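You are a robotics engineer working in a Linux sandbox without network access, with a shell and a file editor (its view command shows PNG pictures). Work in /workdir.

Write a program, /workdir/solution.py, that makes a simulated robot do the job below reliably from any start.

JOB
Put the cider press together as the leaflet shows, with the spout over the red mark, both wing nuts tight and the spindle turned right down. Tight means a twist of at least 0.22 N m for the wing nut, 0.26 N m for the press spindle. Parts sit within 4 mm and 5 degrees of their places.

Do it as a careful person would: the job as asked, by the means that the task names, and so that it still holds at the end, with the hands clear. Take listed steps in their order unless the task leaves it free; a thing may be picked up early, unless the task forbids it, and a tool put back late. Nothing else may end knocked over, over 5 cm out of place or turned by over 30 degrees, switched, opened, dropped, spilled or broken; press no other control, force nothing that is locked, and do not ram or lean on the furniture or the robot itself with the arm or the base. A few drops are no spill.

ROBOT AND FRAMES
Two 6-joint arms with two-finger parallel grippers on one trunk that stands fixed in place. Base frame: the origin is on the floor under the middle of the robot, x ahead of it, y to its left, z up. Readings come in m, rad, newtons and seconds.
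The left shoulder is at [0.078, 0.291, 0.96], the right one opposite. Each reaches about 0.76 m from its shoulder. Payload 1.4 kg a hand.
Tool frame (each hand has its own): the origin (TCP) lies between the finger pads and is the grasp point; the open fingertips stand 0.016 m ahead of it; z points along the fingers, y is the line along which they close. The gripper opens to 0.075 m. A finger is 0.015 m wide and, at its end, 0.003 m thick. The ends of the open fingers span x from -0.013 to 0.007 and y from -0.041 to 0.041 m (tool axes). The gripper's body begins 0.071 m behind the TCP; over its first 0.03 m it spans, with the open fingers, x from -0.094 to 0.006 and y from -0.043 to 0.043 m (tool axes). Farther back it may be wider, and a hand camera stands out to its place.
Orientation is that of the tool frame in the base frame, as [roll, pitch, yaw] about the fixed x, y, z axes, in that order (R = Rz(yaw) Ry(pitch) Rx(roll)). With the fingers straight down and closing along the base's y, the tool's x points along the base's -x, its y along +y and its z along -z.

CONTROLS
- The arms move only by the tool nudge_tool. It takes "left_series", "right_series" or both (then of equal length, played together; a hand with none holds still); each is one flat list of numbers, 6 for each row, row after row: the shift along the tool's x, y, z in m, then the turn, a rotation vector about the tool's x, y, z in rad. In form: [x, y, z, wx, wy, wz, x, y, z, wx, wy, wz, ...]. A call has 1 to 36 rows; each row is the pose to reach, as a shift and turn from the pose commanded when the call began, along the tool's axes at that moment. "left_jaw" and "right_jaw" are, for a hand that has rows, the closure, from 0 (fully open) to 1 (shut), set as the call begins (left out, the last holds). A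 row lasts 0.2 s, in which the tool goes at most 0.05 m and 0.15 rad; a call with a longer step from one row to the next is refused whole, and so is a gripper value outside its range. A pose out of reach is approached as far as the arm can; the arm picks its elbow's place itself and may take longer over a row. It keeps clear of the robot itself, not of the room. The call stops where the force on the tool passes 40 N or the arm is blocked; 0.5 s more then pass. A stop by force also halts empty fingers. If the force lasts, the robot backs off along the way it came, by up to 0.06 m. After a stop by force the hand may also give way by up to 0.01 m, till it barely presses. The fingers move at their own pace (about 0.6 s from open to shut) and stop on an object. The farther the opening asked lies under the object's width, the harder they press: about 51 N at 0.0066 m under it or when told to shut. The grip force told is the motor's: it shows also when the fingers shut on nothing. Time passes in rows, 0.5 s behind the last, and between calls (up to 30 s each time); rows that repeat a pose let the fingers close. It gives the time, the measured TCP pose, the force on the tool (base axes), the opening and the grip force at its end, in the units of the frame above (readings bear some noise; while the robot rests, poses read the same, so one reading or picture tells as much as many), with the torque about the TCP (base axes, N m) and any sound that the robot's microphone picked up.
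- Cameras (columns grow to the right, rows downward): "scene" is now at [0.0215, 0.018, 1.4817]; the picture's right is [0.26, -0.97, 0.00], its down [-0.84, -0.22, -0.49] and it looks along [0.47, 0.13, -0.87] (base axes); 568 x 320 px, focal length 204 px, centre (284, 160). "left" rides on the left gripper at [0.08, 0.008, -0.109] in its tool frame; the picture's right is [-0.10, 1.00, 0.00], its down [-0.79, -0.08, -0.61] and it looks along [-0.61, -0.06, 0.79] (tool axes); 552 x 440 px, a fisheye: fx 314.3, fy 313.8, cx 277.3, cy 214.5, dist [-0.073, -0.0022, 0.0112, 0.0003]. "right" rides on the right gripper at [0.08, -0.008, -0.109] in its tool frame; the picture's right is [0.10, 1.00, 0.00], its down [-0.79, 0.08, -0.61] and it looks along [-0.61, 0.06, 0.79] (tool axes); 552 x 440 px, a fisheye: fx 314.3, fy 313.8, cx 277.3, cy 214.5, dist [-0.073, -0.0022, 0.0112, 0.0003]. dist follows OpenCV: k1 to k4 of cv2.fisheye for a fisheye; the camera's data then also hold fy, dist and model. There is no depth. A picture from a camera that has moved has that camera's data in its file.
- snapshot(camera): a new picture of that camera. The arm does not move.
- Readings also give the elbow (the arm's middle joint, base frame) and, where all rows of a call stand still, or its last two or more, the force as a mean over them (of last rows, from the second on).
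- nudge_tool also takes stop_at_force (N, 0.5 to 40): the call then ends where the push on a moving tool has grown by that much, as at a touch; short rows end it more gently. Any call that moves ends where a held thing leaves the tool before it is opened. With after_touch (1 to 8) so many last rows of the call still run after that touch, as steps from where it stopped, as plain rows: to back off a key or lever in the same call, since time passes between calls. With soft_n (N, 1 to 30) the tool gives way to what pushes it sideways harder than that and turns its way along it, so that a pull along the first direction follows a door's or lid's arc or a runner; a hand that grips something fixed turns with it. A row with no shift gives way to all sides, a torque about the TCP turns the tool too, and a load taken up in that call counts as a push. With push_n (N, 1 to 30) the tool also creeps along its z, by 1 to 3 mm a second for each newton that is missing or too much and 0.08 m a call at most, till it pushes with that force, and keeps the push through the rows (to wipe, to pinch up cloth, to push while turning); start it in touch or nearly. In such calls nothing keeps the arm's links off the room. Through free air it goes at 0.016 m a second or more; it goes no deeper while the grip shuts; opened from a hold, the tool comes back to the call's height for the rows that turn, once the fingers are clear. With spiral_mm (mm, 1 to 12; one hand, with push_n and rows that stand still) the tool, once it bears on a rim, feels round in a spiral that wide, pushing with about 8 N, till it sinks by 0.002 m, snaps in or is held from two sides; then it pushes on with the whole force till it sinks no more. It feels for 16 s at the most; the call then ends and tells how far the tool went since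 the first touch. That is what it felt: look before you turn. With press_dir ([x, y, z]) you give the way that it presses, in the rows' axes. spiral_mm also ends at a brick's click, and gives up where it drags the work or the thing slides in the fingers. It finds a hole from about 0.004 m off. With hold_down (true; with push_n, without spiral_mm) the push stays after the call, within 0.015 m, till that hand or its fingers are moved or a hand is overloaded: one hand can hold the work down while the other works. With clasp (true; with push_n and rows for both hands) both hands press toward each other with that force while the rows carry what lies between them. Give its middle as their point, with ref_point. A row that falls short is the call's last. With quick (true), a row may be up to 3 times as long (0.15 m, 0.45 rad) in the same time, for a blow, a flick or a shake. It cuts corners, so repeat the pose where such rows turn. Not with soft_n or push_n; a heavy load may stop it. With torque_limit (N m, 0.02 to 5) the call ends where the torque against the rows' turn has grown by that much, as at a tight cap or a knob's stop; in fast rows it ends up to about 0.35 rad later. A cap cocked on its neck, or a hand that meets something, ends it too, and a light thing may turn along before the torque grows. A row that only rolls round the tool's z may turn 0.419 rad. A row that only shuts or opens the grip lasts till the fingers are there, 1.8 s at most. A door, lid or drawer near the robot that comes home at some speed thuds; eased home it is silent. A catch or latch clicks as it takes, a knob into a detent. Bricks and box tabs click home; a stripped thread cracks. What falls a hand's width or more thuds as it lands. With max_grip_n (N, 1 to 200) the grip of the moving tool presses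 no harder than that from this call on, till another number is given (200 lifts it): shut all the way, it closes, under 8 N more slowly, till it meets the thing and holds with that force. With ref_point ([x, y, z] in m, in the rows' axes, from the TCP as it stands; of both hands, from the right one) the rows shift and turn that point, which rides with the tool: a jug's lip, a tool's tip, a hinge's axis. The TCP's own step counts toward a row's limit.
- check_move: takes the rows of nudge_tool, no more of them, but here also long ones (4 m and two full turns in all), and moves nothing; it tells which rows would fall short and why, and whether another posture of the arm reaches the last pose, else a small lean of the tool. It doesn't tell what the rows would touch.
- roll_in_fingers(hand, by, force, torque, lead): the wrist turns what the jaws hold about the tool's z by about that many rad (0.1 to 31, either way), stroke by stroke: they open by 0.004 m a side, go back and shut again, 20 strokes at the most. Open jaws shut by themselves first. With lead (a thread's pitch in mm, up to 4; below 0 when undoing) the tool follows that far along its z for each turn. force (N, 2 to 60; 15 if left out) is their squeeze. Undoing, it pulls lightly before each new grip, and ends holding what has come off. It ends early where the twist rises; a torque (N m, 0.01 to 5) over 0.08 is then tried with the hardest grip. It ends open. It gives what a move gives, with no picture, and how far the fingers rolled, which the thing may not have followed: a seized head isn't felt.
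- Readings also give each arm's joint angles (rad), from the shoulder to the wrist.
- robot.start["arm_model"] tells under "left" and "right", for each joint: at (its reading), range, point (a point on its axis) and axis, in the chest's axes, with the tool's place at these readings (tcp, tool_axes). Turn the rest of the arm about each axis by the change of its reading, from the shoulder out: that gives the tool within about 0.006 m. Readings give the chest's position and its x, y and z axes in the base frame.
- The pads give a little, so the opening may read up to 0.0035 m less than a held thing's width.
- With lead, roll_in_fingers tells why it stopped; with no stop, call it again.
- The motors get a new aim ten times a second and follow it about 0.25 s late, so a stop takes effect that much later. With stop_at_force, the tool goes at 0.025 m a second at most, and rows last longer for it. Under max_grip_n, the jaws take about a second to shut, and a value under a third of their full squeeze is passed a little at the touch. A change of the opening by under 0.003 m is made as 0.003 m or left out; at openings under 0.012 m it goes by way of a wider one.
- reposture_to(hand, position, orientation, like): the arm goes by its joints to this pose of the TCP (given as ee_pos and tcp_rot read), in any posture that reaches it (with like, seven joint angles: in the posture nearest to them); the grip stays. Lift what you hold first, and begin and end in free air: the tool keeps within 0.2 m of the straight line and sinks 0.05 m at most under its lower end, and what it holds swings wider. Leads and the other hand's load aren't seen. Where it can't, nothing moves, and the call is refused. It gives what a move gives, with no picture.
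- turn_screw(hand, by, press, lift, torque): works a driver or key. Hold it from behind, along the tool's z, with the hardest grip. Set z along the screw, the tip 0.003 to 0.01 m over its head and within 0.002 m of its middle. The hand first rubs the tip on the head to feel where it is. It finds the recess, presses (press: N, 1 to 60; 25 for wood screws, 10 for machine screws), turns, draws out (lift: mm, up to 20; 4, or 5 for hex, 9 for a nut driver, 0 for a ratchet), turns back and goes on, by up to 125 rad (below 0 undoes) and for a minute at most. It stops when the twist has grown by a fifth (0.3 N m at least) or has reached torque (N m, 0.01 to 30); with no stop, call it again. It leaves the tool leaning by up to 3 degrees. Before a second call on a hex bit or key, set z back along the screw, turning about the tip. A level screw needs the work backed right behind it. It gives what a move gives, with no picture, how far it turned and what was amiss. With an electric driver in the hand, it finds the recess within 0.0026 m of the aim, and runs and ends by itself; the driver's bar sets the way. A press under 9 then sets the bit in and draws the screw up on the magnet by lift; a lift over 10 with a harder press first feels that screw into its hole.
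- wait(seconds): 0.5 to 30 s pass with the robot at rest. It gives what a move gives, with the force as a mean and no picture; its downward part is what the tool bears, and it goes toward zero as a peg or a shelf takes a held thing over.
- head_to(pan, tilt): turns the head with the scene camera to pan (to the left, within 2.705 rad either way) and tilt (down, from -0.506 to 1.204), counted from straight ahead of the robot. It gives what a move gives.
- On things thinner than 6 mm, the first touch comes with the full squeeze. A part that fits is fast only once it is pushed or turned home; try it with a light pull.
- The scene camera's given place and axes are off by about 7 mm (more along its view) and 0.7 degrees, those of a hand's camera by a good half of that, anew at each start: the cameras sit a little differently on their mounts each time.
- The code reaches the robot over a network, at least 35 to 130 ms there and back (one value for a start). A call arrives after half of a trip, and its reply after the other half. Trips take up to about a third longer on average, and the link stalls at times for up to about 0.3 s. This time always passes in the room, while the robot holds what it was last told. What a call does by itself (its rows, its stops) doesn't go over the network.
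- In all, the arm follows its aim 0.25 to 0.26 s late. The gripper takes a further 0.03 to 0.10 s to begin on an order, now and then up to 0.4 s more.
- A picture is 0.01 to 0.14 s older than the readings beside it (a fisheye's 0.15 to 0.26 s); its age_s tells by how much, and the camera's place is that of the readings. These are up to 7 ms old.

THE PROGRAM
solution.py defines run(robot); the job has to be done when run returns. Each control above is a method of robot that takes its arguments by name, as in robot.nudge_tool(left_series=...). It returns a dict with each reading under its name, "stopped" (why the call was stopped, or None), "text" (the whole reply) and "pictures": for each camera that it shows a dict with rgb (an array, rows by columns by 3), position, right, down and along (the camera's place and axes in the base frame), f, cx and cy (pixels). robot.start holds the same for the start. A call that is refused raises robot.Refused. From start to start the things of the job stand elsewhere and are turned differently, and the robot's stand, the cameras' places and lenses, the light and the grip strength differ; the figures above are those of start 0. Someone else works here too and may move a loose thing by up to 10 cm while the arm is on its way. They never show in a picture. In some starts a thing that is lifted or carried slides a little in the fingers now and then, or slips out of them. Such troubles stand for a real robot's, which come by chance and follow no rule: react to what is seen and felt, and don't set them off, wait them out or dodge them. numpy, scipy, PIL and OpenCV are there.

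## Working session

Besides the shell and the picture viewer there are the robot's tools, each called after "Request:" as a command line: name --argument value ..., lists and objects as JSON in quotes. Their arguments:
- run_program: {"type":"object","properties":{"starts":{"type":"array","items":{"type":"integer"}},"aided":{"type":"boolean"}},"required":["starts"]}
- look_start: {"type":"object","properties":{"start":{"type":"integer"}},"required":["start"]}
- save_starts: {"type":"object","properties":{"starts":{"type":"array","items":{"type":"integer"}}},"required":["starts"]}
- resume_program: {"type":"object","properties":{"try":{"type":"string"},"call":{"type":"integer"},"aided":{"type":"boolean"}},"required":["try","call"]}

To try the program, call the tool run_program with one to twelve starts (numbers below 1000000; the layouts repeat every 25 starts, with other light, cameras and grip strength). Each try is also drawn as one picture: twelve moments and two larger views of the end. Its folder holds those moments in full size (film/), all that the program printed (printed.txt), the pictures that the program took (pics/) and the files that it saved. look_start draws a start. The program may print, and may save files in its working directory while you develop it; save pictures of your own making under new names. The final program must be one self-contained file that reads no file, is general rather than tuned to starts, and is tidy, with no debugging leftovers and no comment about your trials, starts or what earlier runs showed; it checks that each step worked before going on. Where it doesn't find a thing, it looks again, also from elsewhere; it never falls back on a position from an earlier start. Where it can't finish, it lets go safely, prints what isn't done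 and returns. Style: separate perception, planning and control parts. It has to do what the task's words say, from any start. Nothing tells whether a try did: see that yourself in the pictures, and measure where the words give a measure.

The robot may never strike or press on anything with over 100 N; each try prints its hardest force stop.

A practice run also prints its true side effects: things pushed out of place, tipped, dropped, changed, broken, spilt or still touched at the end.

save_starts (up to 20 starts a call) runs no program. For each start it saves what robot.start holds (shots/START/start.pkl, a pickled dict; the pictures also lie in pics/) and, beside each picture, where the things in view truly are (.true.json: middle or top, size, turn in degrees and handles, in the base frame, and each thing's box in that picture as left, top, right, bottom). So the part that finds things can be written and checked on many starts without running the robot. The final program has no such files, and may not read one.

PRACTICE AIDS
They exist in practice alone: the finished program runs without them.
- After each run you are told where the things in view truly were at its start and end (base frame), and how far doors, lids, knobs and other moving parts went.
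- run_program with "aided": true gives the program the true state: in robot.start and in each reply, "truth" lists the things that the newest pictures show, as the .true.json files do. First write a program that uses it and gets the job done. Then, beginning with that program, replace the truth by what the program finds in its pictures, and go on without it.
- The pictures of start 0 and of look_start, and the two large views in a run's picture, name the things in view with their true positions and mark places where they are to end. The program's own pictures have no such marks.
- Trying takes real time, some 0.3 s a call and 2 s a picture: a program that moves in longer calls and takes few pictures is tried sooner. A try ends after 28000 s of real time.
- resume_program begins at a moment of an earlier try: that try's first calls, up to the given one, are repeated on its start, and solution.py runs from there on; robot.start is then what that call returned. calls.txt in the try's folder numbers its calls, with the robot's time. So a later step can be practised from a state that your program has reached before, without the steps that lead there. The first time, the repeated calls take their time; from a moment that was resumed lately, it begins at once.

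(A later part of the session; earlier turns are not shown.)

```bash
cd /workdir && sed -n 1,420p src/50_job.py
```

```text
# ======================================================================== the job

NEAR_HANDS = np.array([(0.43, -0.03), (0.3, 0.48)])             # middle and half axes of the area searched first
WAY_IN = dict(board=(0.0095, 0.006), spindle=(0.006, 0.001))    # how far a part is tried in, and has to go in

# Before a part's turn: the earlier parts that are straightened, if they lie farther than this from their seats.
STRAIGHTENED = dict(board=dict(basket=0.003), block=dict(basket=0.003, board=0.003), beam=dict(block=0.0021),
                    spindle=dict(block=0.0028))


class Assembly:
    """The steps of the job, each checked by the cameras before the next begins."""

    SNUG, TIGHT = 0.17, 0.4         # the twists, in N m, at which quick and slow strokes end

    def __init__(self, robot):
        self.robot, self.world = robot, World()
        self.hands = {side: Hand(robot, self.world, side) for side in self.world.arms}
        self.finder, self.planner = Finder(self.world), Planner(self.world)
        self.busy, self.grasp, self.source = "left", None, None     # the source is where the held part lay
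        self.mended = []        # the parts that have needed straightening during this step, once for each time

    # ---- getting about and looking

    def go(self, hand, T, opening=None):
        """Takes a free way to the pose. Fingers that are still beside a thing get clear before they open or close."""
        if opening is not None and self.planner.hemmed(hand.side, opening):
            self.rise(hand)
        q, margin = hand.arm.joints(T)
        if margin < 0:
            raise Trouble(f"a pose is out of the {hand.side} arm's reach")
        route = Route(self.planner, hand.side, q, hand.opening if opening is None else opening)
        path = route.find()
        hand.travel(path, min(2.5 * route.berth, 0.025 if route.load else 0.04), opening)

    def rise(self, hand):
        self.go(hand, hand.arm.overhead(*hand.tool[:2, 3], HIGH))

    def park(self, hand):
        T = hand.arm.overhead(0.22, 0.5 * hand.arm.sign, HIGH)
        if gap(hand.tool, T)[0] > 0.05:
            self.go(hand, T, OPEN)

    def use(self, side):
        """The hand of that side, with the other one out of its way."""
        for hand in self.hands.values():
            if hand.side != side:
                self.park(hand)
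        self.busy = side
        return self.hands[side]

    def picture(self, hand):
        picture = hand.look()
        picture.leave_out(gripper_shape(hand.opening), self.world.mounts[hand.side], 0.0015)
        return picture

    def look(self, hand, *expected, picture=None, least=World.AGREES):
        """Learns from a picture, and makes sure that the things are about where they are expected."""
        self.world.observe(hand.side, picture or self.picture(hand), expected)
        for body in expected:
            witnesses = [other for other in self.world.known() if other.fitted] if body.kind == "frame" else [body]
            if body.support is not None and max(other.support or 0 for other in witnesses) < least:
                raise Trouble(f"the {body.kind} isn't where it should be", body)

    def inspect(self, body):
        """Looks at a part of the press from above, and from another place than the hand is at."""
        hand = self.hands[self.busy]
        X, camera = apply(body.pose, body.shape.bulk), hand.tool @ self.world.mounts[hand.side]
        T = self.planner.viewpoint(hand.side, hand.field, X, np.ones(len(X)), [camera[:3, 3]], 0.88)[2]
        if T is not None:
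            self.go(hand, T, OPEN)
        self.world.jostle(0.001)
        picture = self.picture(hand)
        for part in self.world.uppermost():
            self.world.doubt(hand.side, picture, part, resting(0.005, 0.15))
        self.look(hand, self.world["frame"], picture=picture)

    # ---- finding the things

    def get_ready(self):
        """Takes both hands out of the head camera's view, and finds the tall things with it."""
        for hand in self.hands.values():
            x, y, z = hand.tool[:3, 3]
            raised = hand.arm.joints(hand.arm.overhead(x, y, max(z, 1.04)))[0]
            hand.travel(np.linspace(hand.joints, raised, 20), opening=OPEN)
        for hand in self.hands.values():
            first = hand.look()
            self.park(hand)
            hand.learn_mount([first, hand.look()])
        for pan, tilt in ((0.15, 1.0), (0.0, 0.9), (0.35, 1.15), (-0.15, 1.1)):
            self.robot.head_to(pan=pan, tilt=tilt)
            self.robot.wait(seconds=0.5)
            self.finder.search("scene", Picture(self.robot.snapshot(camera="scene")["pictures"]["scene"]))
            if self.world["frame"].pose is not None and self.world["leaflet"].pose is not None:
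                return
        raise Trouble("the frame and the leaflet aren't both to be seen")

    def survey(self, around, reach, first=()):
        """Looks from one place after another, first with the hands named, until each thing is found from two places."""
        spots = grid(WORKPLACE, 0.03, TABLE + 0.015).reshape(-1, 3)
        hope, taken = 0.01 + np.exp(-norm((spots[:, :2] - around[:2]) / reach) ** 4), []
        for count in range(24):
            unsure = [body for body in self.world.bodies if not body.sure]
            if count >= len(first) and not unsure:
                return
            sides = first[count:count + 1] or list(self.hands)
            for body in unsure if count == len(first) + 5 else ():
                body.lies = all_lies_of(body.kind) if body.kind in ORDER else body.lies
            new_hand = count < len(first) and first[count] not in first[:count]
            aims = {body: (not body.sure) + 0.05 * (count < len(first)) + 10 * (new_hand and body.kind == "frame")
                    for body in self.world.known()[:-1]}
            X = np.vstack([spots] + [apply(body.pose, body.shape.marks) for body in aims])
            missing = sum(body.pose is None for body in unsure)
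            weights = np.r_[missing * hope / hope.sum(), np.repeat(list(aims.values()), 6) / 6]
            lowest = 1.0 if first[count:] else 0.88
            _, side, T = max(self.planner.viewpoint(
                side, self.hands[side].field, X, weights * (1 + 0.4 * (side == self.busy)), taken, lowest)
                for side in sides)
            if T is None:
                break
            hand = self.use(side)
            self.go(hand, T, OPEN)
            picture = self.picture(hand)
            self.finder.search(side, picture)
            taken.append(picture.pose[:3, 3])
            hope *= 1 - 0.9 * self.planner.sight(hand.field, picture.pose[None], spots, hidden=True)[0]
        raise Trouble("not found: " + ", ".join(body.kind for body in self.world.bodies if not body.sure), tries=8)

    def search_press(self, body):
        """Looks whether a missing part lies in its seat, or nearly so."""
        hand, frame = self.hands[self.busy], self.world["frame"]
        self.inspect(frame)
        picture, poses = self.picture(hand), seats(self.world, body)[0]
        self.world.choose(hand.side, picture, body, poses, resting(0.004, 0.15, 0.003, 0.02), frame)
        if self.world.try_fit(hand.side, picture, body)[1] > max(CLEARLY[body.kind], 0.55):
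            body.fitted = body.sure = True
            self.look(hand, body, picture=picture)
        else:
            self.finder.forget(body)

    # ---- taking and placing

    def reach_for(self, hand, body, grasp, approach, least_ease):
        """Takes the open hand to the body; approach(share) is its pose with that share of the way in still to go."""
        self.go(hand, approach(1), grasp.opening)
        self.world.shake(body, 0.001, 0.02)
        self.look(hand, body)
        stations = approach(np.array([0, 0.5]))[None]
        if self.planner.rate(hand.side, stations, grasp.opening, [body], least_ease)[0] == np.inf:
            raise Trouble(f"the {body.kind} calls for another grasp")
        self.grasp = grasp
        hand.glide(approach(0.5))
        hand.glide(approach(0), 0.008, 0.002)
        self.look(hand, body, least=0.25)
        if gap(hand.tool, approach(0))[0] > 0.0015:
            hand.glide(approach(0), tolerance=0.0015)

    def pinch(self, hand, body, grasp, play=0.0035):
        if body.fitted and body.kind in THREADS:
            hand.grip(0)
        else:
            hand.ease_shut()
        if abs(hand.opening - grasp.width + 0.001) > play:
            raise Trouble(f"the fingers didn't get the {body.kind}", body)

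    def release(self, hand, rise=None):
        """Opens the fingers as far as they were before the pinch. They rise that far, or else leave by a free way."""
        grasp, self.grasp = self.grasp, None
        hand.grip(grasp.opening)
        hand.back_off(rise * EZ if rise else self.planner.way_out(hand.side))

    def grab(self, hand, body, grasp):
        self.reach_for(hand, body, grasp, lambda share: body.pose @ grasp.pose @ shift(z=-BACK * share), 0.3)
        self.pinch(hand, body, grasp)
        self.source = None if body.fitted else body.pose
        self.world.take(body, hand.side, grasp)

    def pick(self, hand, body, grasp):
        rise = seats(self.world, body)[1] + HOVER if body.fitted else LIFT
        self.grab(hand, body, grasp)
        hand.glide(shift(z=rise) @ hand.tool, 0.008)
        self.look(hand, body)

    def catch(self, hand, body, grasp):
        """Comes down on the body from straight above, and pinches it in a loose grasp."""
        planned = body.pose @ grasp.pose

        def approach(share):
            return shift(z=LIFT * share) @ pose(planned[:3, :3], (body.pose @ grasp.pose)[:3, 3])

        self.reach_for(hand, body, grasp, approach, 0.0)
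        self.pinch(hand, body, grasp, 0.0035 + 0.15 * grasp.width)

    def haul(self, body, haul):
        """Takes the body a short way over the table, as it lies."""
        hand = self.use(haul.side)
        self.catch(hand, body, haul.grasp)
        before, axes = hand.tool, body.level_axes
        legs = [between(A, B, np.arange(1, 5) / 4) for A, B in itertools.pairwise(haul.way @ before)]
        hand.follow(np.vstack(legs), 0.01)
        move = level_move(axes, hand.tool @ inv(before) @ axes)
        hand.relax()
        self.release(hand, LIFT)
        self.world.lay(body, move @ body.pose, resting(0.002, 0.05))
        self.look(hand, body)

    def bring(self, hand, body, goal, tolerance):
        hand.glide(goal @ inv(body.pose), 0.005, tolerance, body.pose[:3, 3])

    def line_up(self, hand, body, goal, height, aside=np.zeros(3)):
        """Holds the body that far above its goal, until a picture shows that it is lined up."""
        for _ in range(5):
            self.bring(hand, body, pose(p=aside + height * EZ) @ goal(), 0.001)
            self.look(hand, body)
            if norm((self.world.place_of(body) - goal())[:2, 3] - aside[:2]) < 0.0009:
                break

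    def enters(self, hand, body, goal, entry, aside):
        """Lowers the body a little into its way in, a board also past the other one, and tells whether it went."""
        depth, least = WAY_IN.get(body.kind, (0.006, 0.0025))
        mouth = pose(p=aside + entry * EZ) @ goal()
        hand.slide(shift(z=-depth) @ mouth @ inv(body.pose), 0.003)
        self.world.slide(body, 0.0005, 0.02)
        self.look(hand, body)
        return (apply(mouth, body.shape.bulk) - apply(self.world.place_of(body), body.shape.bulk))[:, 2].min() > least

    def centred(self, hand, body, goal, tolerance):
        """Shifts a nut that bears on its rod toward the axis, and tells whether a picture shows it that near."""
        for tries_left in (2, 1, 0):
            self.world.slide(body, 0.0003, 0.01)
            self.look(hand, body)
            miss = (self.world.place_of(body) - goal())[:3, 3] * [1, 1, 0]
            if norm(miss) < 0.0014 or norm(miss) > 0.006 or not tries_left:
                return norm(miss) < tolerance
            hand.send([pose(p=-0.8 * miss) @ hand.aim] * 2)

    def start_screw(self, hand, body, goal):
        """Presses the screw on its thread, gives it a first turn and lets go, unless it is a nut off its rod."""
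        hand.slide(shift(z=-0.003) @ goal() @ inv(body.pose), 0.005)
        if body.kind == "nut" and not self.centred(hand, body, goal, 0.002):
            return False
        axis = plumb(self.world.place_of(body))
        run = self.planner.runs(hand.side, body, held_as(body, self.grasp), axis, np.pi)[0][0]
        turned = self.twist(hand, body, run, 0.025, self.SNUG, 0.0025)[0] if run > STEP else 0.0
        if body.kind == "nut" and not self.centred(hand, body, goal, 0.003 if turned > 2 * STEP else 0.0015):
            return False
        started = goal() @ screwed(body.kind, turned)
        self.world.put(body, started, resting(0.0006, 0.1, 0.0015, 0.005), self.world["frame"])
        body.fitted = True
        self.release(hand)
        self.world.jostle(0.0007)
        return True

    def set_down(self, hand, body, goal):
        """Lowers the body the rest of the way into its seat, and lets go."""
        if body.kind in ("pan", "basket", "board"):
            self.line_up(hand, body, goal, 0.002)
        hand.slide(shift(z=-0.0015) @ goal() @ inv(body.pose), 0.005)
        self.let_go(hand, body, goal(), self.world["frame"])
        return True

    def seat(self, hand, body):
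        """Brings the held body into the press. Tells whether the hand gets it there as it holds it."""
        frame, finish = self.world["frame"], self.start_screw if body.kind in THREADS else self.set_down
        for attempt in range(6 if body.kind in THREADS else 4):
            poses, entry = seats(self.world, body)
            index = self.planner.best_place(body, self.grasp, poses, entry + HOVER)
            if index is None:
                break

            def goal():
                return seats(self.world, body)[0][index]

            self.go(hand, shift(z=entry + HOVER) @ goal() @ inv(body.pose))
            self.world.slide(body, 0.0005, 0.015)
            self.look(hand, body, frame)
            shallow = entry < 0.004
            aside = 0.0009 * np.sqrt(0 if shallow else attempt) * apply(turn(EZ, 2.4 * attempt), EX)
            self.line_up(hand, body, goal, entry + 0.003, aside)
            if (shallow or self.enters(hand, body, goal, entry, aside)) and finish(hand, body, goal):
                return True
            hand.glide(shift(z=HOVER) @ hand.tool, 0.005)
            self.world.jostle(0.001)
            self.look(hand, body, frame)
        return False

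    def set_aside(self, hand, body, spot=None):
        """Lays the held body on the table, at the given spot if the hand gets it there."""
        spot = self.planner.resting_place(body, self.grasp, spot)
        self.go(hand, shift(z=LIFT) @ spot @ inv(body.pose))
        self.look(hand, body, least=0)
        hand.glide(shift(z=0.004) @ spot @ inv(body.pose), 0.008)
        hand.slide(shift(z=-0.0015) @ spot @ inv(body.pose), 0.005)
        self.let_go(hand, body, spot)
        body.sure &= not propped(body.kind, spot)

    def let_go(self, hand, body, rest, base=None):
        """Lets go of the body, and looks whether it has come to rest as it should or lies askew."""
        world, left = self.world, self.world.place_of(body)
        world.put(body, left)
        hand.relax()
        self.release(hand)
        world.jostle(0.0007 if base else 0.0)
        picture = self.picture(hand)
        world.lay(body, shift(*(left - rest)[:2, 3]) @ rest, resting(0.0015, 0.03, 0.0005, 0.005), base)
        world.doubt(hand.side, picture, body, [0.003, 0.003, 0.003, 0.1, 0.1, 0.05])
        for other in world.parts() if base else ():
            if other.fitted and other.kind in STACK:
                world.doubt(hand.side, picture, other, resting(0.002, 0.002 / other.shape.radius))
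        body.fitted = base is not None
        self.look(hand, *([base] if base else []), body, picture=picture)

    def shift_home(self, hand, body, move):
        """Slides a part of the stack, with what lies on it, into its seat."""
        world, frame, above = self.world, self.world["frame"], STACK[STACK.index(body.kind) + 1:]
        riders = {other: inv(body.pose) @ other.pose for other in world.parts() if other.fitted and other.kind in above}
        home = inv(frame.pose) @ move.goal
        self.grab(hand, body, move.grasp)
        try:
            for _ in range(5):
                self.bring(hand, body, shift(z=0.0005) @ frame.pose @ home, 0.001)
                for other, T in riders.items():
                    world.put(other, world.place_of(body) @ T, resting(0.002, 0.04, 0.001, 0.01), frame)
                self.look(hand)
                if norm((world.place_of(body) - frame.pose @ home)[:2, 3]) < 0.0009:
                    break
        finally:
            self.let_go(hand, body, frame.pose @ home, frame)

    def strays(self, body, distance, angle=0.058, creep=CREEP / 2):
        """Whether the body lies farther than that from its seat, or too high, tilted or turned."""
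        miss = to_twist(inv(nearest_seat(self.world, body, creep)) @ body.pose)
        return norm(miss[:2]) > distance or miss[2] > max(distance, 0.002) or max(norm(miss[3:5]), abs(miss[5])) > angle

    def seen_astray(self, body, *limits):
        """Whether a part in the press strays, also at a look from above."""
        if body.fitted and self.strays(body, *limits):
            self.inspect(body)
        return body.fitted and self.strays(body, *limits)

    def sits(self, body):
        """Whether the body is seen in its seat, after a second look from above."""
        support = body.support or 0
        self.inspect(body)
        return max(support, body.support or 0) >= World.AGREES and not self.strays(body, 0.0022)

    def carry(self, body):
        """One move of the body: into the press if it can be had so, or else to a spot from which it can."""
        righted = body.fallen
        move = self.planner.righting(body) if righted else self.planner.transfer(body)
        if move is None:
            haul = None if body.fitted else self.planner.haul(body, (1.0, 0.6, 0.25))
            if haul is None:
                raise Trouble(f"no hand gets at the {body.kind}", body)
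            return self.haul(body, haul)
        hand = self.use(move.side)
        self.pick(hand, body, move.grasp)
        if not move.final:
            self.set_aside(hand, body, move.goal)
            body.sure &= not righted
        elif not self.seat(hand, body):
            self.source = None
            raise Trouble(f"the {body.kind} doesn't go in as it is held", tries=3)

    # ---- screws

    def twist(self, hand, body, angle, speed, limit, push=0.0):
        """Turns the pinched screw clockwise. Returns by how much, and whether the twist reached the limit."""
        axis, before = plumb(self.world.place_of(body)), hand.tool
        share = np.linspace(0, 1, 25)[1:]
        way = shift(z=-push * np.minimum(8 * share, 1)) @ axis @ screwed(body.kind, share * angle) @ inv(axis) @ before
        within_reach = np.cumprod(hand.arm.joints(way)[1] > 0.003).sum()
        stopped = hand.follow(way[:max(within_reach, 1)], speed, torque_limit=limit)
        return angle / 2 + wrap(-yaw_of(hand.tool @ inv(before)) - angle / 2), "torque grew" in (stopped or "")

    def see_screw(self, hand, body):
        """Looks at a screw on its thread. If it isn't seen as expected, all its heights and turns are tried."""
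        picture, frame = self.picture(hand), self.world["frame"]
        self.look(hand, frame, picture=picture)
        if body.support is not None and body.support < World.AGREES + 0.1:
            likely, home = nearest_seat(self.world, body), TABLE + THREADS[body.kind].home
            poses = [upright(*likely[:2, 3], z, yaw_of(likely) + angle)
                     for z in np.arange(likely[2, 3], home - 0.002, -0.003) for angle in np.arange(10) * np.pi / 10]
            self.world.choose(hand.side, picture, body, poses, resting(0.0006, 0.1, 0.0012, 0.005), frame)
            self.look(hand, body, picture=picture)

    def stroke(self, body, most, speed, limit, push):
        """Pinches the screw, turns it as far as the arm or the limit lets, and lets go."""
        side, grasp, run = self.planner.stroke(body, most, self.busy)
        hand = self.use(side)
        self.go(hand, shift(z=CLEAR) @ plumb(body.pose) @ grasp.pose, grasp.opening)
        self.see_screw(hand, body)
        self.grasp = grasp
        hand.glide(plumb(body.pose) @ grasp.pose, 0.008, 0.0012)
        self.pinch(hand, body, grasp)
        turned, firm = self.twist(hand, body, run - 0.03, speed, limit, push)
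        held = abs(hand.opening - grasp.width + 0.001) < 0.0035
        self.release(hand, CLEAR)
        after = plumb(body.pose) @ screwed(body.kind, turned)
        after[:2, 3] = nearest_seat(self.world, body)[:2, 3]
        self.world.put(body, after, resting(0.0004, 0.06 if held else 0.3, 0.0008, 0.004), self.world["frame"])
        self.world.jostle(0.00005)
        return turned, firm and held

    def screw_down(self, body):
        """Turns the screw till it is home and holds against the full twist. Tells whether it does."""
        thread, total, snug = THREADS[body.kind], 0.0, False
        most = 2 * np.pi * (3 + (body.pose[2, 3] - TABLE - thread.home) / thread.pitch)
        for _ in range(80):
            if snug:
                turned, firm = self.stroke(body, 0.9, 0.008, self.TIGHT, 0.0)
            else:
                turned, firm = self.stroke(body, 3.4, 0.035, self.SNUG, 0.0025 if total < 7 else 0.0005)
            total += turned
            if snug and firm and body.pose[2, 3] - TABLE < thread.home + 0.003:
                return True
            snug = firm
            if total > most and not firm:
```

```bash
cd /workdir && sed -n 420,540p src/50_job.py; cat dev/p8.py; cat dev/p10.py; cat dev/p3.py; cat dev/p11.py; cat dev/fake.py
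```

```text
            if total > most and not firm:
                return False
        raise Trouble(f"the {body.kind} doesn't get tight")

    # ---- the whole

    def free_hands(self):
        """Puts back what a hand holds, or else draws the hand away from what it was at."""
        hand = self.hands[self.busy]
        if self.world.load(hand.side):
            self.set_aside(hand, self.world.load(hand.side), self.source)
        elif self.grasp:
            self.release(hand)

    def recover(self, troubled=False):
        """Frees the hands, finds what is lost, and after a trouble makes sure that the press stands where it stood."""
        self.free_hands()
        lost = [body for body in self.world.known() if not body.sure]
        if lost:
            self.rise(self.hands[self.busy])
            around = lost[0].pose[:3, 3]
            for body in lost:
                self.finder.forget(body)
            self.survey(around, 0.13)
        elif not all(body.sure for body in self.world.bodies):
            due = next((body for body in self.world.parts() if not body.fitted), None)
            if due and due.pose is None and self.world["frame"].sure:
                self.search_press(due)
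            self.survey(*NEAR_HANDS)
        elif troubled:
            self.inspect(self.world["frame"])

    def keep_at(self, task, body, patience):
        """Takes the task up again after each trouble. A part in the press counts as lost at the third miss."""
        self.planner.shunned, missed, tries, troubled = [], [], 0, False
        while tries < patience:
            try:
                self.recover(troubled)
                troubled = False
                if task(body):
                    return
                tries += 1
            except Trouble as trouble:
                print(f"Trying again: {trouble}.")
                tries, troubled = tries + trouble.tries, True
                self.planner.shunned.append(self.hands[self.busy].tool)
                missed += [lost for lost in trouble.lost if lost.fitted]
                for lost in trouble.lost:
                    lost.sure = lost.fitted and lost.kind != "frame" and missed.count(lost) < 3
        raise Trouble(f"the {body.kind} didn't get into its place")

    def fit(self, body):
        """Tells whether the part is in its seat, a screw after turning it tight. If not, carries it one move on."""
        if body.fitted and (self.screw_down(body) if body.kind in THREADS else self.sits(body)):
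            return True
        limits = {} if body.fitted else STRAIGHTENED.get(body.kind, {})
        if not any(self.straighten(other, limit) for kind, limit in limits.items() for other in self.world.all(kind)):
            self.carry(body)
        return False

    def fetch(self, body):
        """Hauls a later part nearer, if a hand gets at it now."""
        haul = self.planner.haul(body, (1.0, 0.6))
        if haul:
            self.haul(body, haul)
        return True

    def straighten(self, body, limit):
        """Shifts a part of the stack back into its seat if it has been moved, and tells whether it did."""
        if not body.fitted or not self.strays(body, limit) or self.mended.count(body) == 5:
            return False
        self.mended.append(body)
        move = self.seen_astray(body, limit) and self.planner.handle(body)
        if move:
            self.shift_home(self.use(move.side), body, move)
            self.inspect(body)
        return bool(move)

    def withdraw(self):
        for action in [self.free_hands] + [functools.partial(self.park, hand) for hand in self.hands.values()]:
            try:
                action()
            except Trouble as trouble:
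                print(f"While withdrawing: {trouble}.")

    def step(self, body, barred):
        """Fits a part, after fetching those later ones that the hands couldn't get at once their turn has come."""
        for other in barred:
            with contextlib.suppress(Trouble):
                self.keep_at(self.fetch, other, 5)
        self.mended = []
        self.keep_at(self.fit, body, 40)

    def build(self):
        steps = self.world.parts()
        try:
            self.get_ready()
            with contextlib.suppress(Trouble):
                self.survey(*NEAR_HANDS, ["right"] * 3 + ["left"] * 3)
            self.recover()
            self.world.table()
            barred = steps[1:]
            while steps:
                barred = [body for body in barred if body is not steps[0] and self.planner.barred(body)]
                self.step(steps[0], barred)
                steps = [body for body in self.world.parts() if not body.fitted]
            stack = [body for body in self.world.parts() if body.kind in STACK]
            astray = [body.kind for body in stack if self.seen_astray(body, 0.004, 5 * DEG, 0)]
            print(f"Not done: out of its seat by now: {', '.join(astray)}." if astray else
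                  "The press is put together, and both nuts and the spindle are tight.")
        except Trouble as trouble:
            print(f"Giving up: {trouble}. Not done: {', '.join(body.kind for body in steps) or 'the last check'}.")
        self.withdraw()


def run(robot):
    Assembly(robot).build()
src=open('/workdir/dev/p3.py').read()
head,rest=src.split('\n',1); exec(head)
if 'NOCOL' in os.environ: Route._column=lambda s,end:[s.ends[end:end+1]]
ST=[]; _find=Route.find
def find(s):
    t=time.time()
    try: p=_find(s)
    except Trouble: ST.append((0,0,time.time()-t,0)); raise
    ST.append((s.berth,s._lack(p,0.016).max(),time.time()-t,len(p))); return p
Route.find=find
exec(rest)
ST=np.array(ST); builtins.print({b:int((ST[:,0]==b).sum()) for b in (0.016,0.01,0.006,0)},'lack',(np.sort(ST[:,1])[-8:]*1e3).round(1),'time',ST[:,2].sum().round(),'len',ST[:,3].sum())
"""fault injection in the kinematic stand-in: looks fail, moves stop, loads slide and slip"""
exec(open('/workdir/dev/fake.py').read())
import traceback,builtins,collections
F=truth_files(); args=sys.argv[2:]; seed=int(os.environ.get('SEED',0))
for k in [int(a) for a in args][int(sys.argv[1])::2]:
    A=fake_assembly(F[k]); W=A.world; r=A.robot; t=time.time(); A.get_ready=lambda:0; rng=np.random.default_rng(k+100*seed); out=[]
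    def print(*a): out.append(a[0].replace('Trying again: ','').replace("isn't where it should be","?").replace('the ',''))
    true={}; forget=A.finder.forget
    def fg(b):
        for o in W.known(): true[o]=o.pose,o.fitted
        forget(b)
    A.finder.forget=fg
    def survey(*a):
        for b in W.bodies:
            if b.pose is None:
                T,fit=true[b]; W.put(b,T); b.sure=True
        for b in W.bodies:
            if not b.fitted and b.kind in ORDER and propped(b.kind,b.pose) and not (b.kind=='spindle' and b.pose[2,3]<TABLE+0.01):
                W.put(b,A.planner.free_spots(b,1,lies=lies_of(b.kind) if b.kind in('nut','board','pad') else usual_lies_of(b.kind))[0])
            b.sure=True
    A.survey=survey
    def observe(name,pic,dou=()):
        for b in W.known(): b.support=0.8
        for b in dou:
            if rng.random()<0.06: b.support=0.1
            if b.hand and rng.random()<0.06: b.pose=shift(rng.normal(0,0.004),0,rng.normal(0,0.003))@turn(EY,rng.normal(0,0.1))@b.pose
    W.observe=W.learn=observe
    nudge=r.nudge_tool
    def nt(**kw):
        side='left' if 'left_series' in kw else 'right'; u=rng.random()
        if u<0.02 or (u<0.035 and W.load(side)):
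            rows=np.array(kw[side+'_series']).reshape(-1,6); kw[side+'_series']=rows[:rng.integers(len(rows))+1].ravel()
            rep=nudge(**kw); rep['stopped']='force' if u<0.02 else 'it left the tool'; return rep
        return nudge(**kw)
    r.nudge_tool=nt
    for kind in THREADS: THREADS[kind]=THREADS[kind]._replace(pitch=dict(nut=0.005,spindle=0.015)[kind])
    try: A.build()
    except Exception: out.append(traceback.format_exc(limit=-4))
    builtins.print(k,f'{time.time()-t:.0f}s',' | '.join(f'{n}x '*(n>1)+m[-700:] for m,n in ((m,len(list(g))) for m,g in itertools.groupby(out))).replace('arm was stopped on its way: force','stop').replace('hand met something','met').replace('slipped out of fingers','slip').replace('The press is put together, and both nuts and spindle are tight.','OK').replace('.',''),flush=True)
exec(open('/workdir/dev/fake.py').read())
import traceback,builtins,resource
F=truth_files(); args=sys.argv[2:]; screws='s' in args; only=[a for a in args if a.isalpha() and a!='s']
for k in ([int(a) for a in args if a.isdigit()] or sorted(F))[int(sys.argv[1])::2]:
    A=fake_assembly(F[k]); W=A.world; t=time.time(); out=[]; A.get_ready=lambda:0; A.survey=lambda *a:0
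    def print(*a):
        if A.log[-1:]!=[m:='!'+a[0][14:40]] and 'together' not in a[0]: A.log.append(m)
    if not screws: A.screw_down=lambda b:True
    keep=A.keep_at
    def keep_at(task,b,n):
        A.log.clear(); t1=time.time(); A.strokes=0
        try:
            if only and b.kind not in only and task==A.fit: raise Trouble('skip')
            keep(task,b,n)
        except Exception as e:
            if not isinstance(e,Trouble): traceback.print_exc(limit=-3)
            A.log.append('X'); W.put(b,seats(W,b)[0][0],resting(0.001,0.01)); b.fitted=True
            for h in A.hands.values(): A.robot.T[h.side]=h.arm.overhead(0.22,0.5*h.arm.sign,1.06); h._read(A.robot.reply()); h.aim=h.reading
        if (not only or b.kind in only) and task in (A.fit,A.fetch): out.append((b.kind[:3] if task==A.fit else 'early')+' '+''.join(A.log)+(f'+{A.strokes}' if A.strokes>1 else '')+(f'({time.time()-t1:.0f}s)' if time.time()-t1>8 else ''))
    A.keep_at=keep_at; A.build()
    builtins.print(k,'|'.join(out),f'{time.time()-t:.0f}s sim {A.robot.t:.0f}s',flush=True)
builtins.print("rss",resource.getrusage(0).ru_maxrss//1024)
"""fallen parts, offline: p11.py par kind count"""
exec(open('/workdir/dev/fake.py').read())
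import traceback,builtins
F=truth_files(); kind=sys.argv[2]
for trial in range(int(sys.argv[3]))[int(sys.argv[1])::2]:
    rng=np.random.default_rng(trial); k=1 if trial==0 else int(rng.integers(25)); L=lies_of(kind)[fallen(kind,lies_of(kind))]; lie=L[(trial+1)%len(L)]
    A=fake_assembly(F[k]); W=A.world; b=W[kind]
    for o in W.parts()[:W.parts().index(b)]: W.put(o,seats(W,o)[0][0],resting(0.001,0.01)); o.fitted=True
    c=W['frame'].pose[:2,3]
    b.pose=rng.choice(A.planner.free_spots(b,3000,(c-0.25,c+0.25),lie[None])); t=time.time(); at=b.pose[:2,3].round(2)
    def survey(*a):
        T=last[0]; L=lies_of(kind); up=T[2,:3]; c=apply(T,b.shape.middle); L=np.vstack([L,L@turn(EZ,np.pi)]) if kind!='board' else L
        i=0 if tilt_of(T)<(RIGHTS_ITSELF[kind]+1)*DEG and kind!='spindle' else np.argmax(L[:,2,:3]@up+0.25*(np.arange(len(L))==(kind=="spindle")))
        P=upright(c[0],c[1],TABLE,np.arange(72)*5*DEG)@L[i]
        W.put(b,P[gap(P,T)[1].argmin()],resting(0.001,0.01)); b.sure=True; A.log.append(f'>{tilt_of(T)/DEG:.0f}>{tilt_of(L[i])/DEG:.0f} ')
    last=[None]; fg=A.finder.forget
    def forget(o): last[0]=o.pose; fg(o)
    A.finder.forget=forget; A.survey=survey; A.screw_down=lambda b:True
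    def print(*a):
        if A.log[-1:]!=[m:='!'+a[0][14:40]]: A.log.append(m)
    try: A.keep_at(A.fit,b,12)
    except Trouble: A.log.append('XXX')
    builtins.print(trial,k,at,f'{tilt_of(lie)/DEG:.0f}',''.join(m[:2]+' ' if m[0]=='H' else m for m in A.log),f'{time.time()-t:.0f}s',flush=True)
"""kinematic stand-in: perfect perception, no physics"""
exec(open('/workdir/dev/lib.py').read())
class Fake:
    Refused=RuntimeError
    def __init__(s):
        s.start=start_data(0); s.T={k:read_tool(s.start,k) for k in ('left','right')}; s.w={'left':OPEN,'right':OPEN}; s.t=0; s.n=0; s.looks=0; s.width=0
    def reply(s):
        r=dict(stopped=None,time=s.t,text='')
        for k,T in s.T.items(): r.update({k+'_ee_pos':T[:3,3],k+'_tcp_rot':Rotation.from_matrix(T[:3,:3]).as_euler('xyz'),k+'_force':[0,0,0],k+'_moment':[0,0,0],k+'_gripper_width':s.w[k]})
        return r
    def nudge_tool(s,**k):
        side='left' if 'left_series' in k else 'right'; rows=np.array(k[side+'_series']).reshape(-1,6); assert len(rows)<=36
        P=s.T[side]@from_twist(np.vstack([np.zeros(6),rows])); d,a=gap(P[:-1],P[1:]); assert d.max()<0.05 and a.max()<0.15,(d.max(),a.max())
        m=Kinematics(side).ideal_joints(P)[1].min(); assert m>-0.001,m
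        s.T[side]=P[-1]; s.t+=0.2*len(rows)+0.6; s.n+=1
        if side+'_jaw' in k: s.w[side]=max(OPEN*(1-k[side+'_jaw']),s.width if k[side+'_jaw']==1 else 0)
        return s.reply()
def fake_assembly(f):
    r=Fake(); A=Assembly(r); W=A.world
    for t in pickle.load(open(f,'rb')):
        n,T=true_pose(t); b=[b for b in W.all(n) if b.pose is None][0]; W.put(b,T,resting(0.001,0.01)); b.sure=True
    W.table()
    for side,h in A.hands.items():
        r.T[side]=h.arm.overhead(0.22,0.5*h.arm.sign,1.06); h._read(r.reply()); h.aim=h.reading; W.mounts[side]=h.nominal_mount
    def observe(*d):
        r.looks+=1
        for b in W.known(): b.support=0.8
    W.observe=W.learn=observe; W.doubt=lambda *a:0; A.picture=lambda h:1
    pinch,pick,twist=A.pinch,A.pick,A.twist; A.log=[]; A.strokes=0
    def p(hand,body,grasp,*a): r.width=grasp.width; return pinch(hand,body,grasp,*a)
    def q(hand,body,grasp,*a): A.log.append(hand.side[0]+f'{180-tilt_of(body.pose@grasp.pose)/DEG:.0f}'); return pick(hand,body,grasp,*a)
    def t(hand,body,*a): A.strokes+=1; return twist(hand,body,*a)[0], W.place_of(body)[2,3]-TABLE<THREADS[body.kind].home+0.0005
    def h(body,hl):
        D=hl.way[-1]; m=apply(body.pose,body.shape.middle); A.log.append(f"H{hl.side[0]}{body.kind[:2]}w{hl.grasp.width*1e3:.0f}c{hl.grasp.cost:.1f}{'^' if hl.way[1,2,3]>0.01 else '_'}{norm(apply(D,m)-m)*100:.0f}/{yaw_of(D)/DEG:.0f} "); return haul(body,hl)
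    haul=A.haul; A.pinch,A.pick,A.twist,A.haul=p,q,t,h; W.choose=lambda n,p,b,poses,sp,base=None: W.put(b,poses[0],sp,base)
    return A
```

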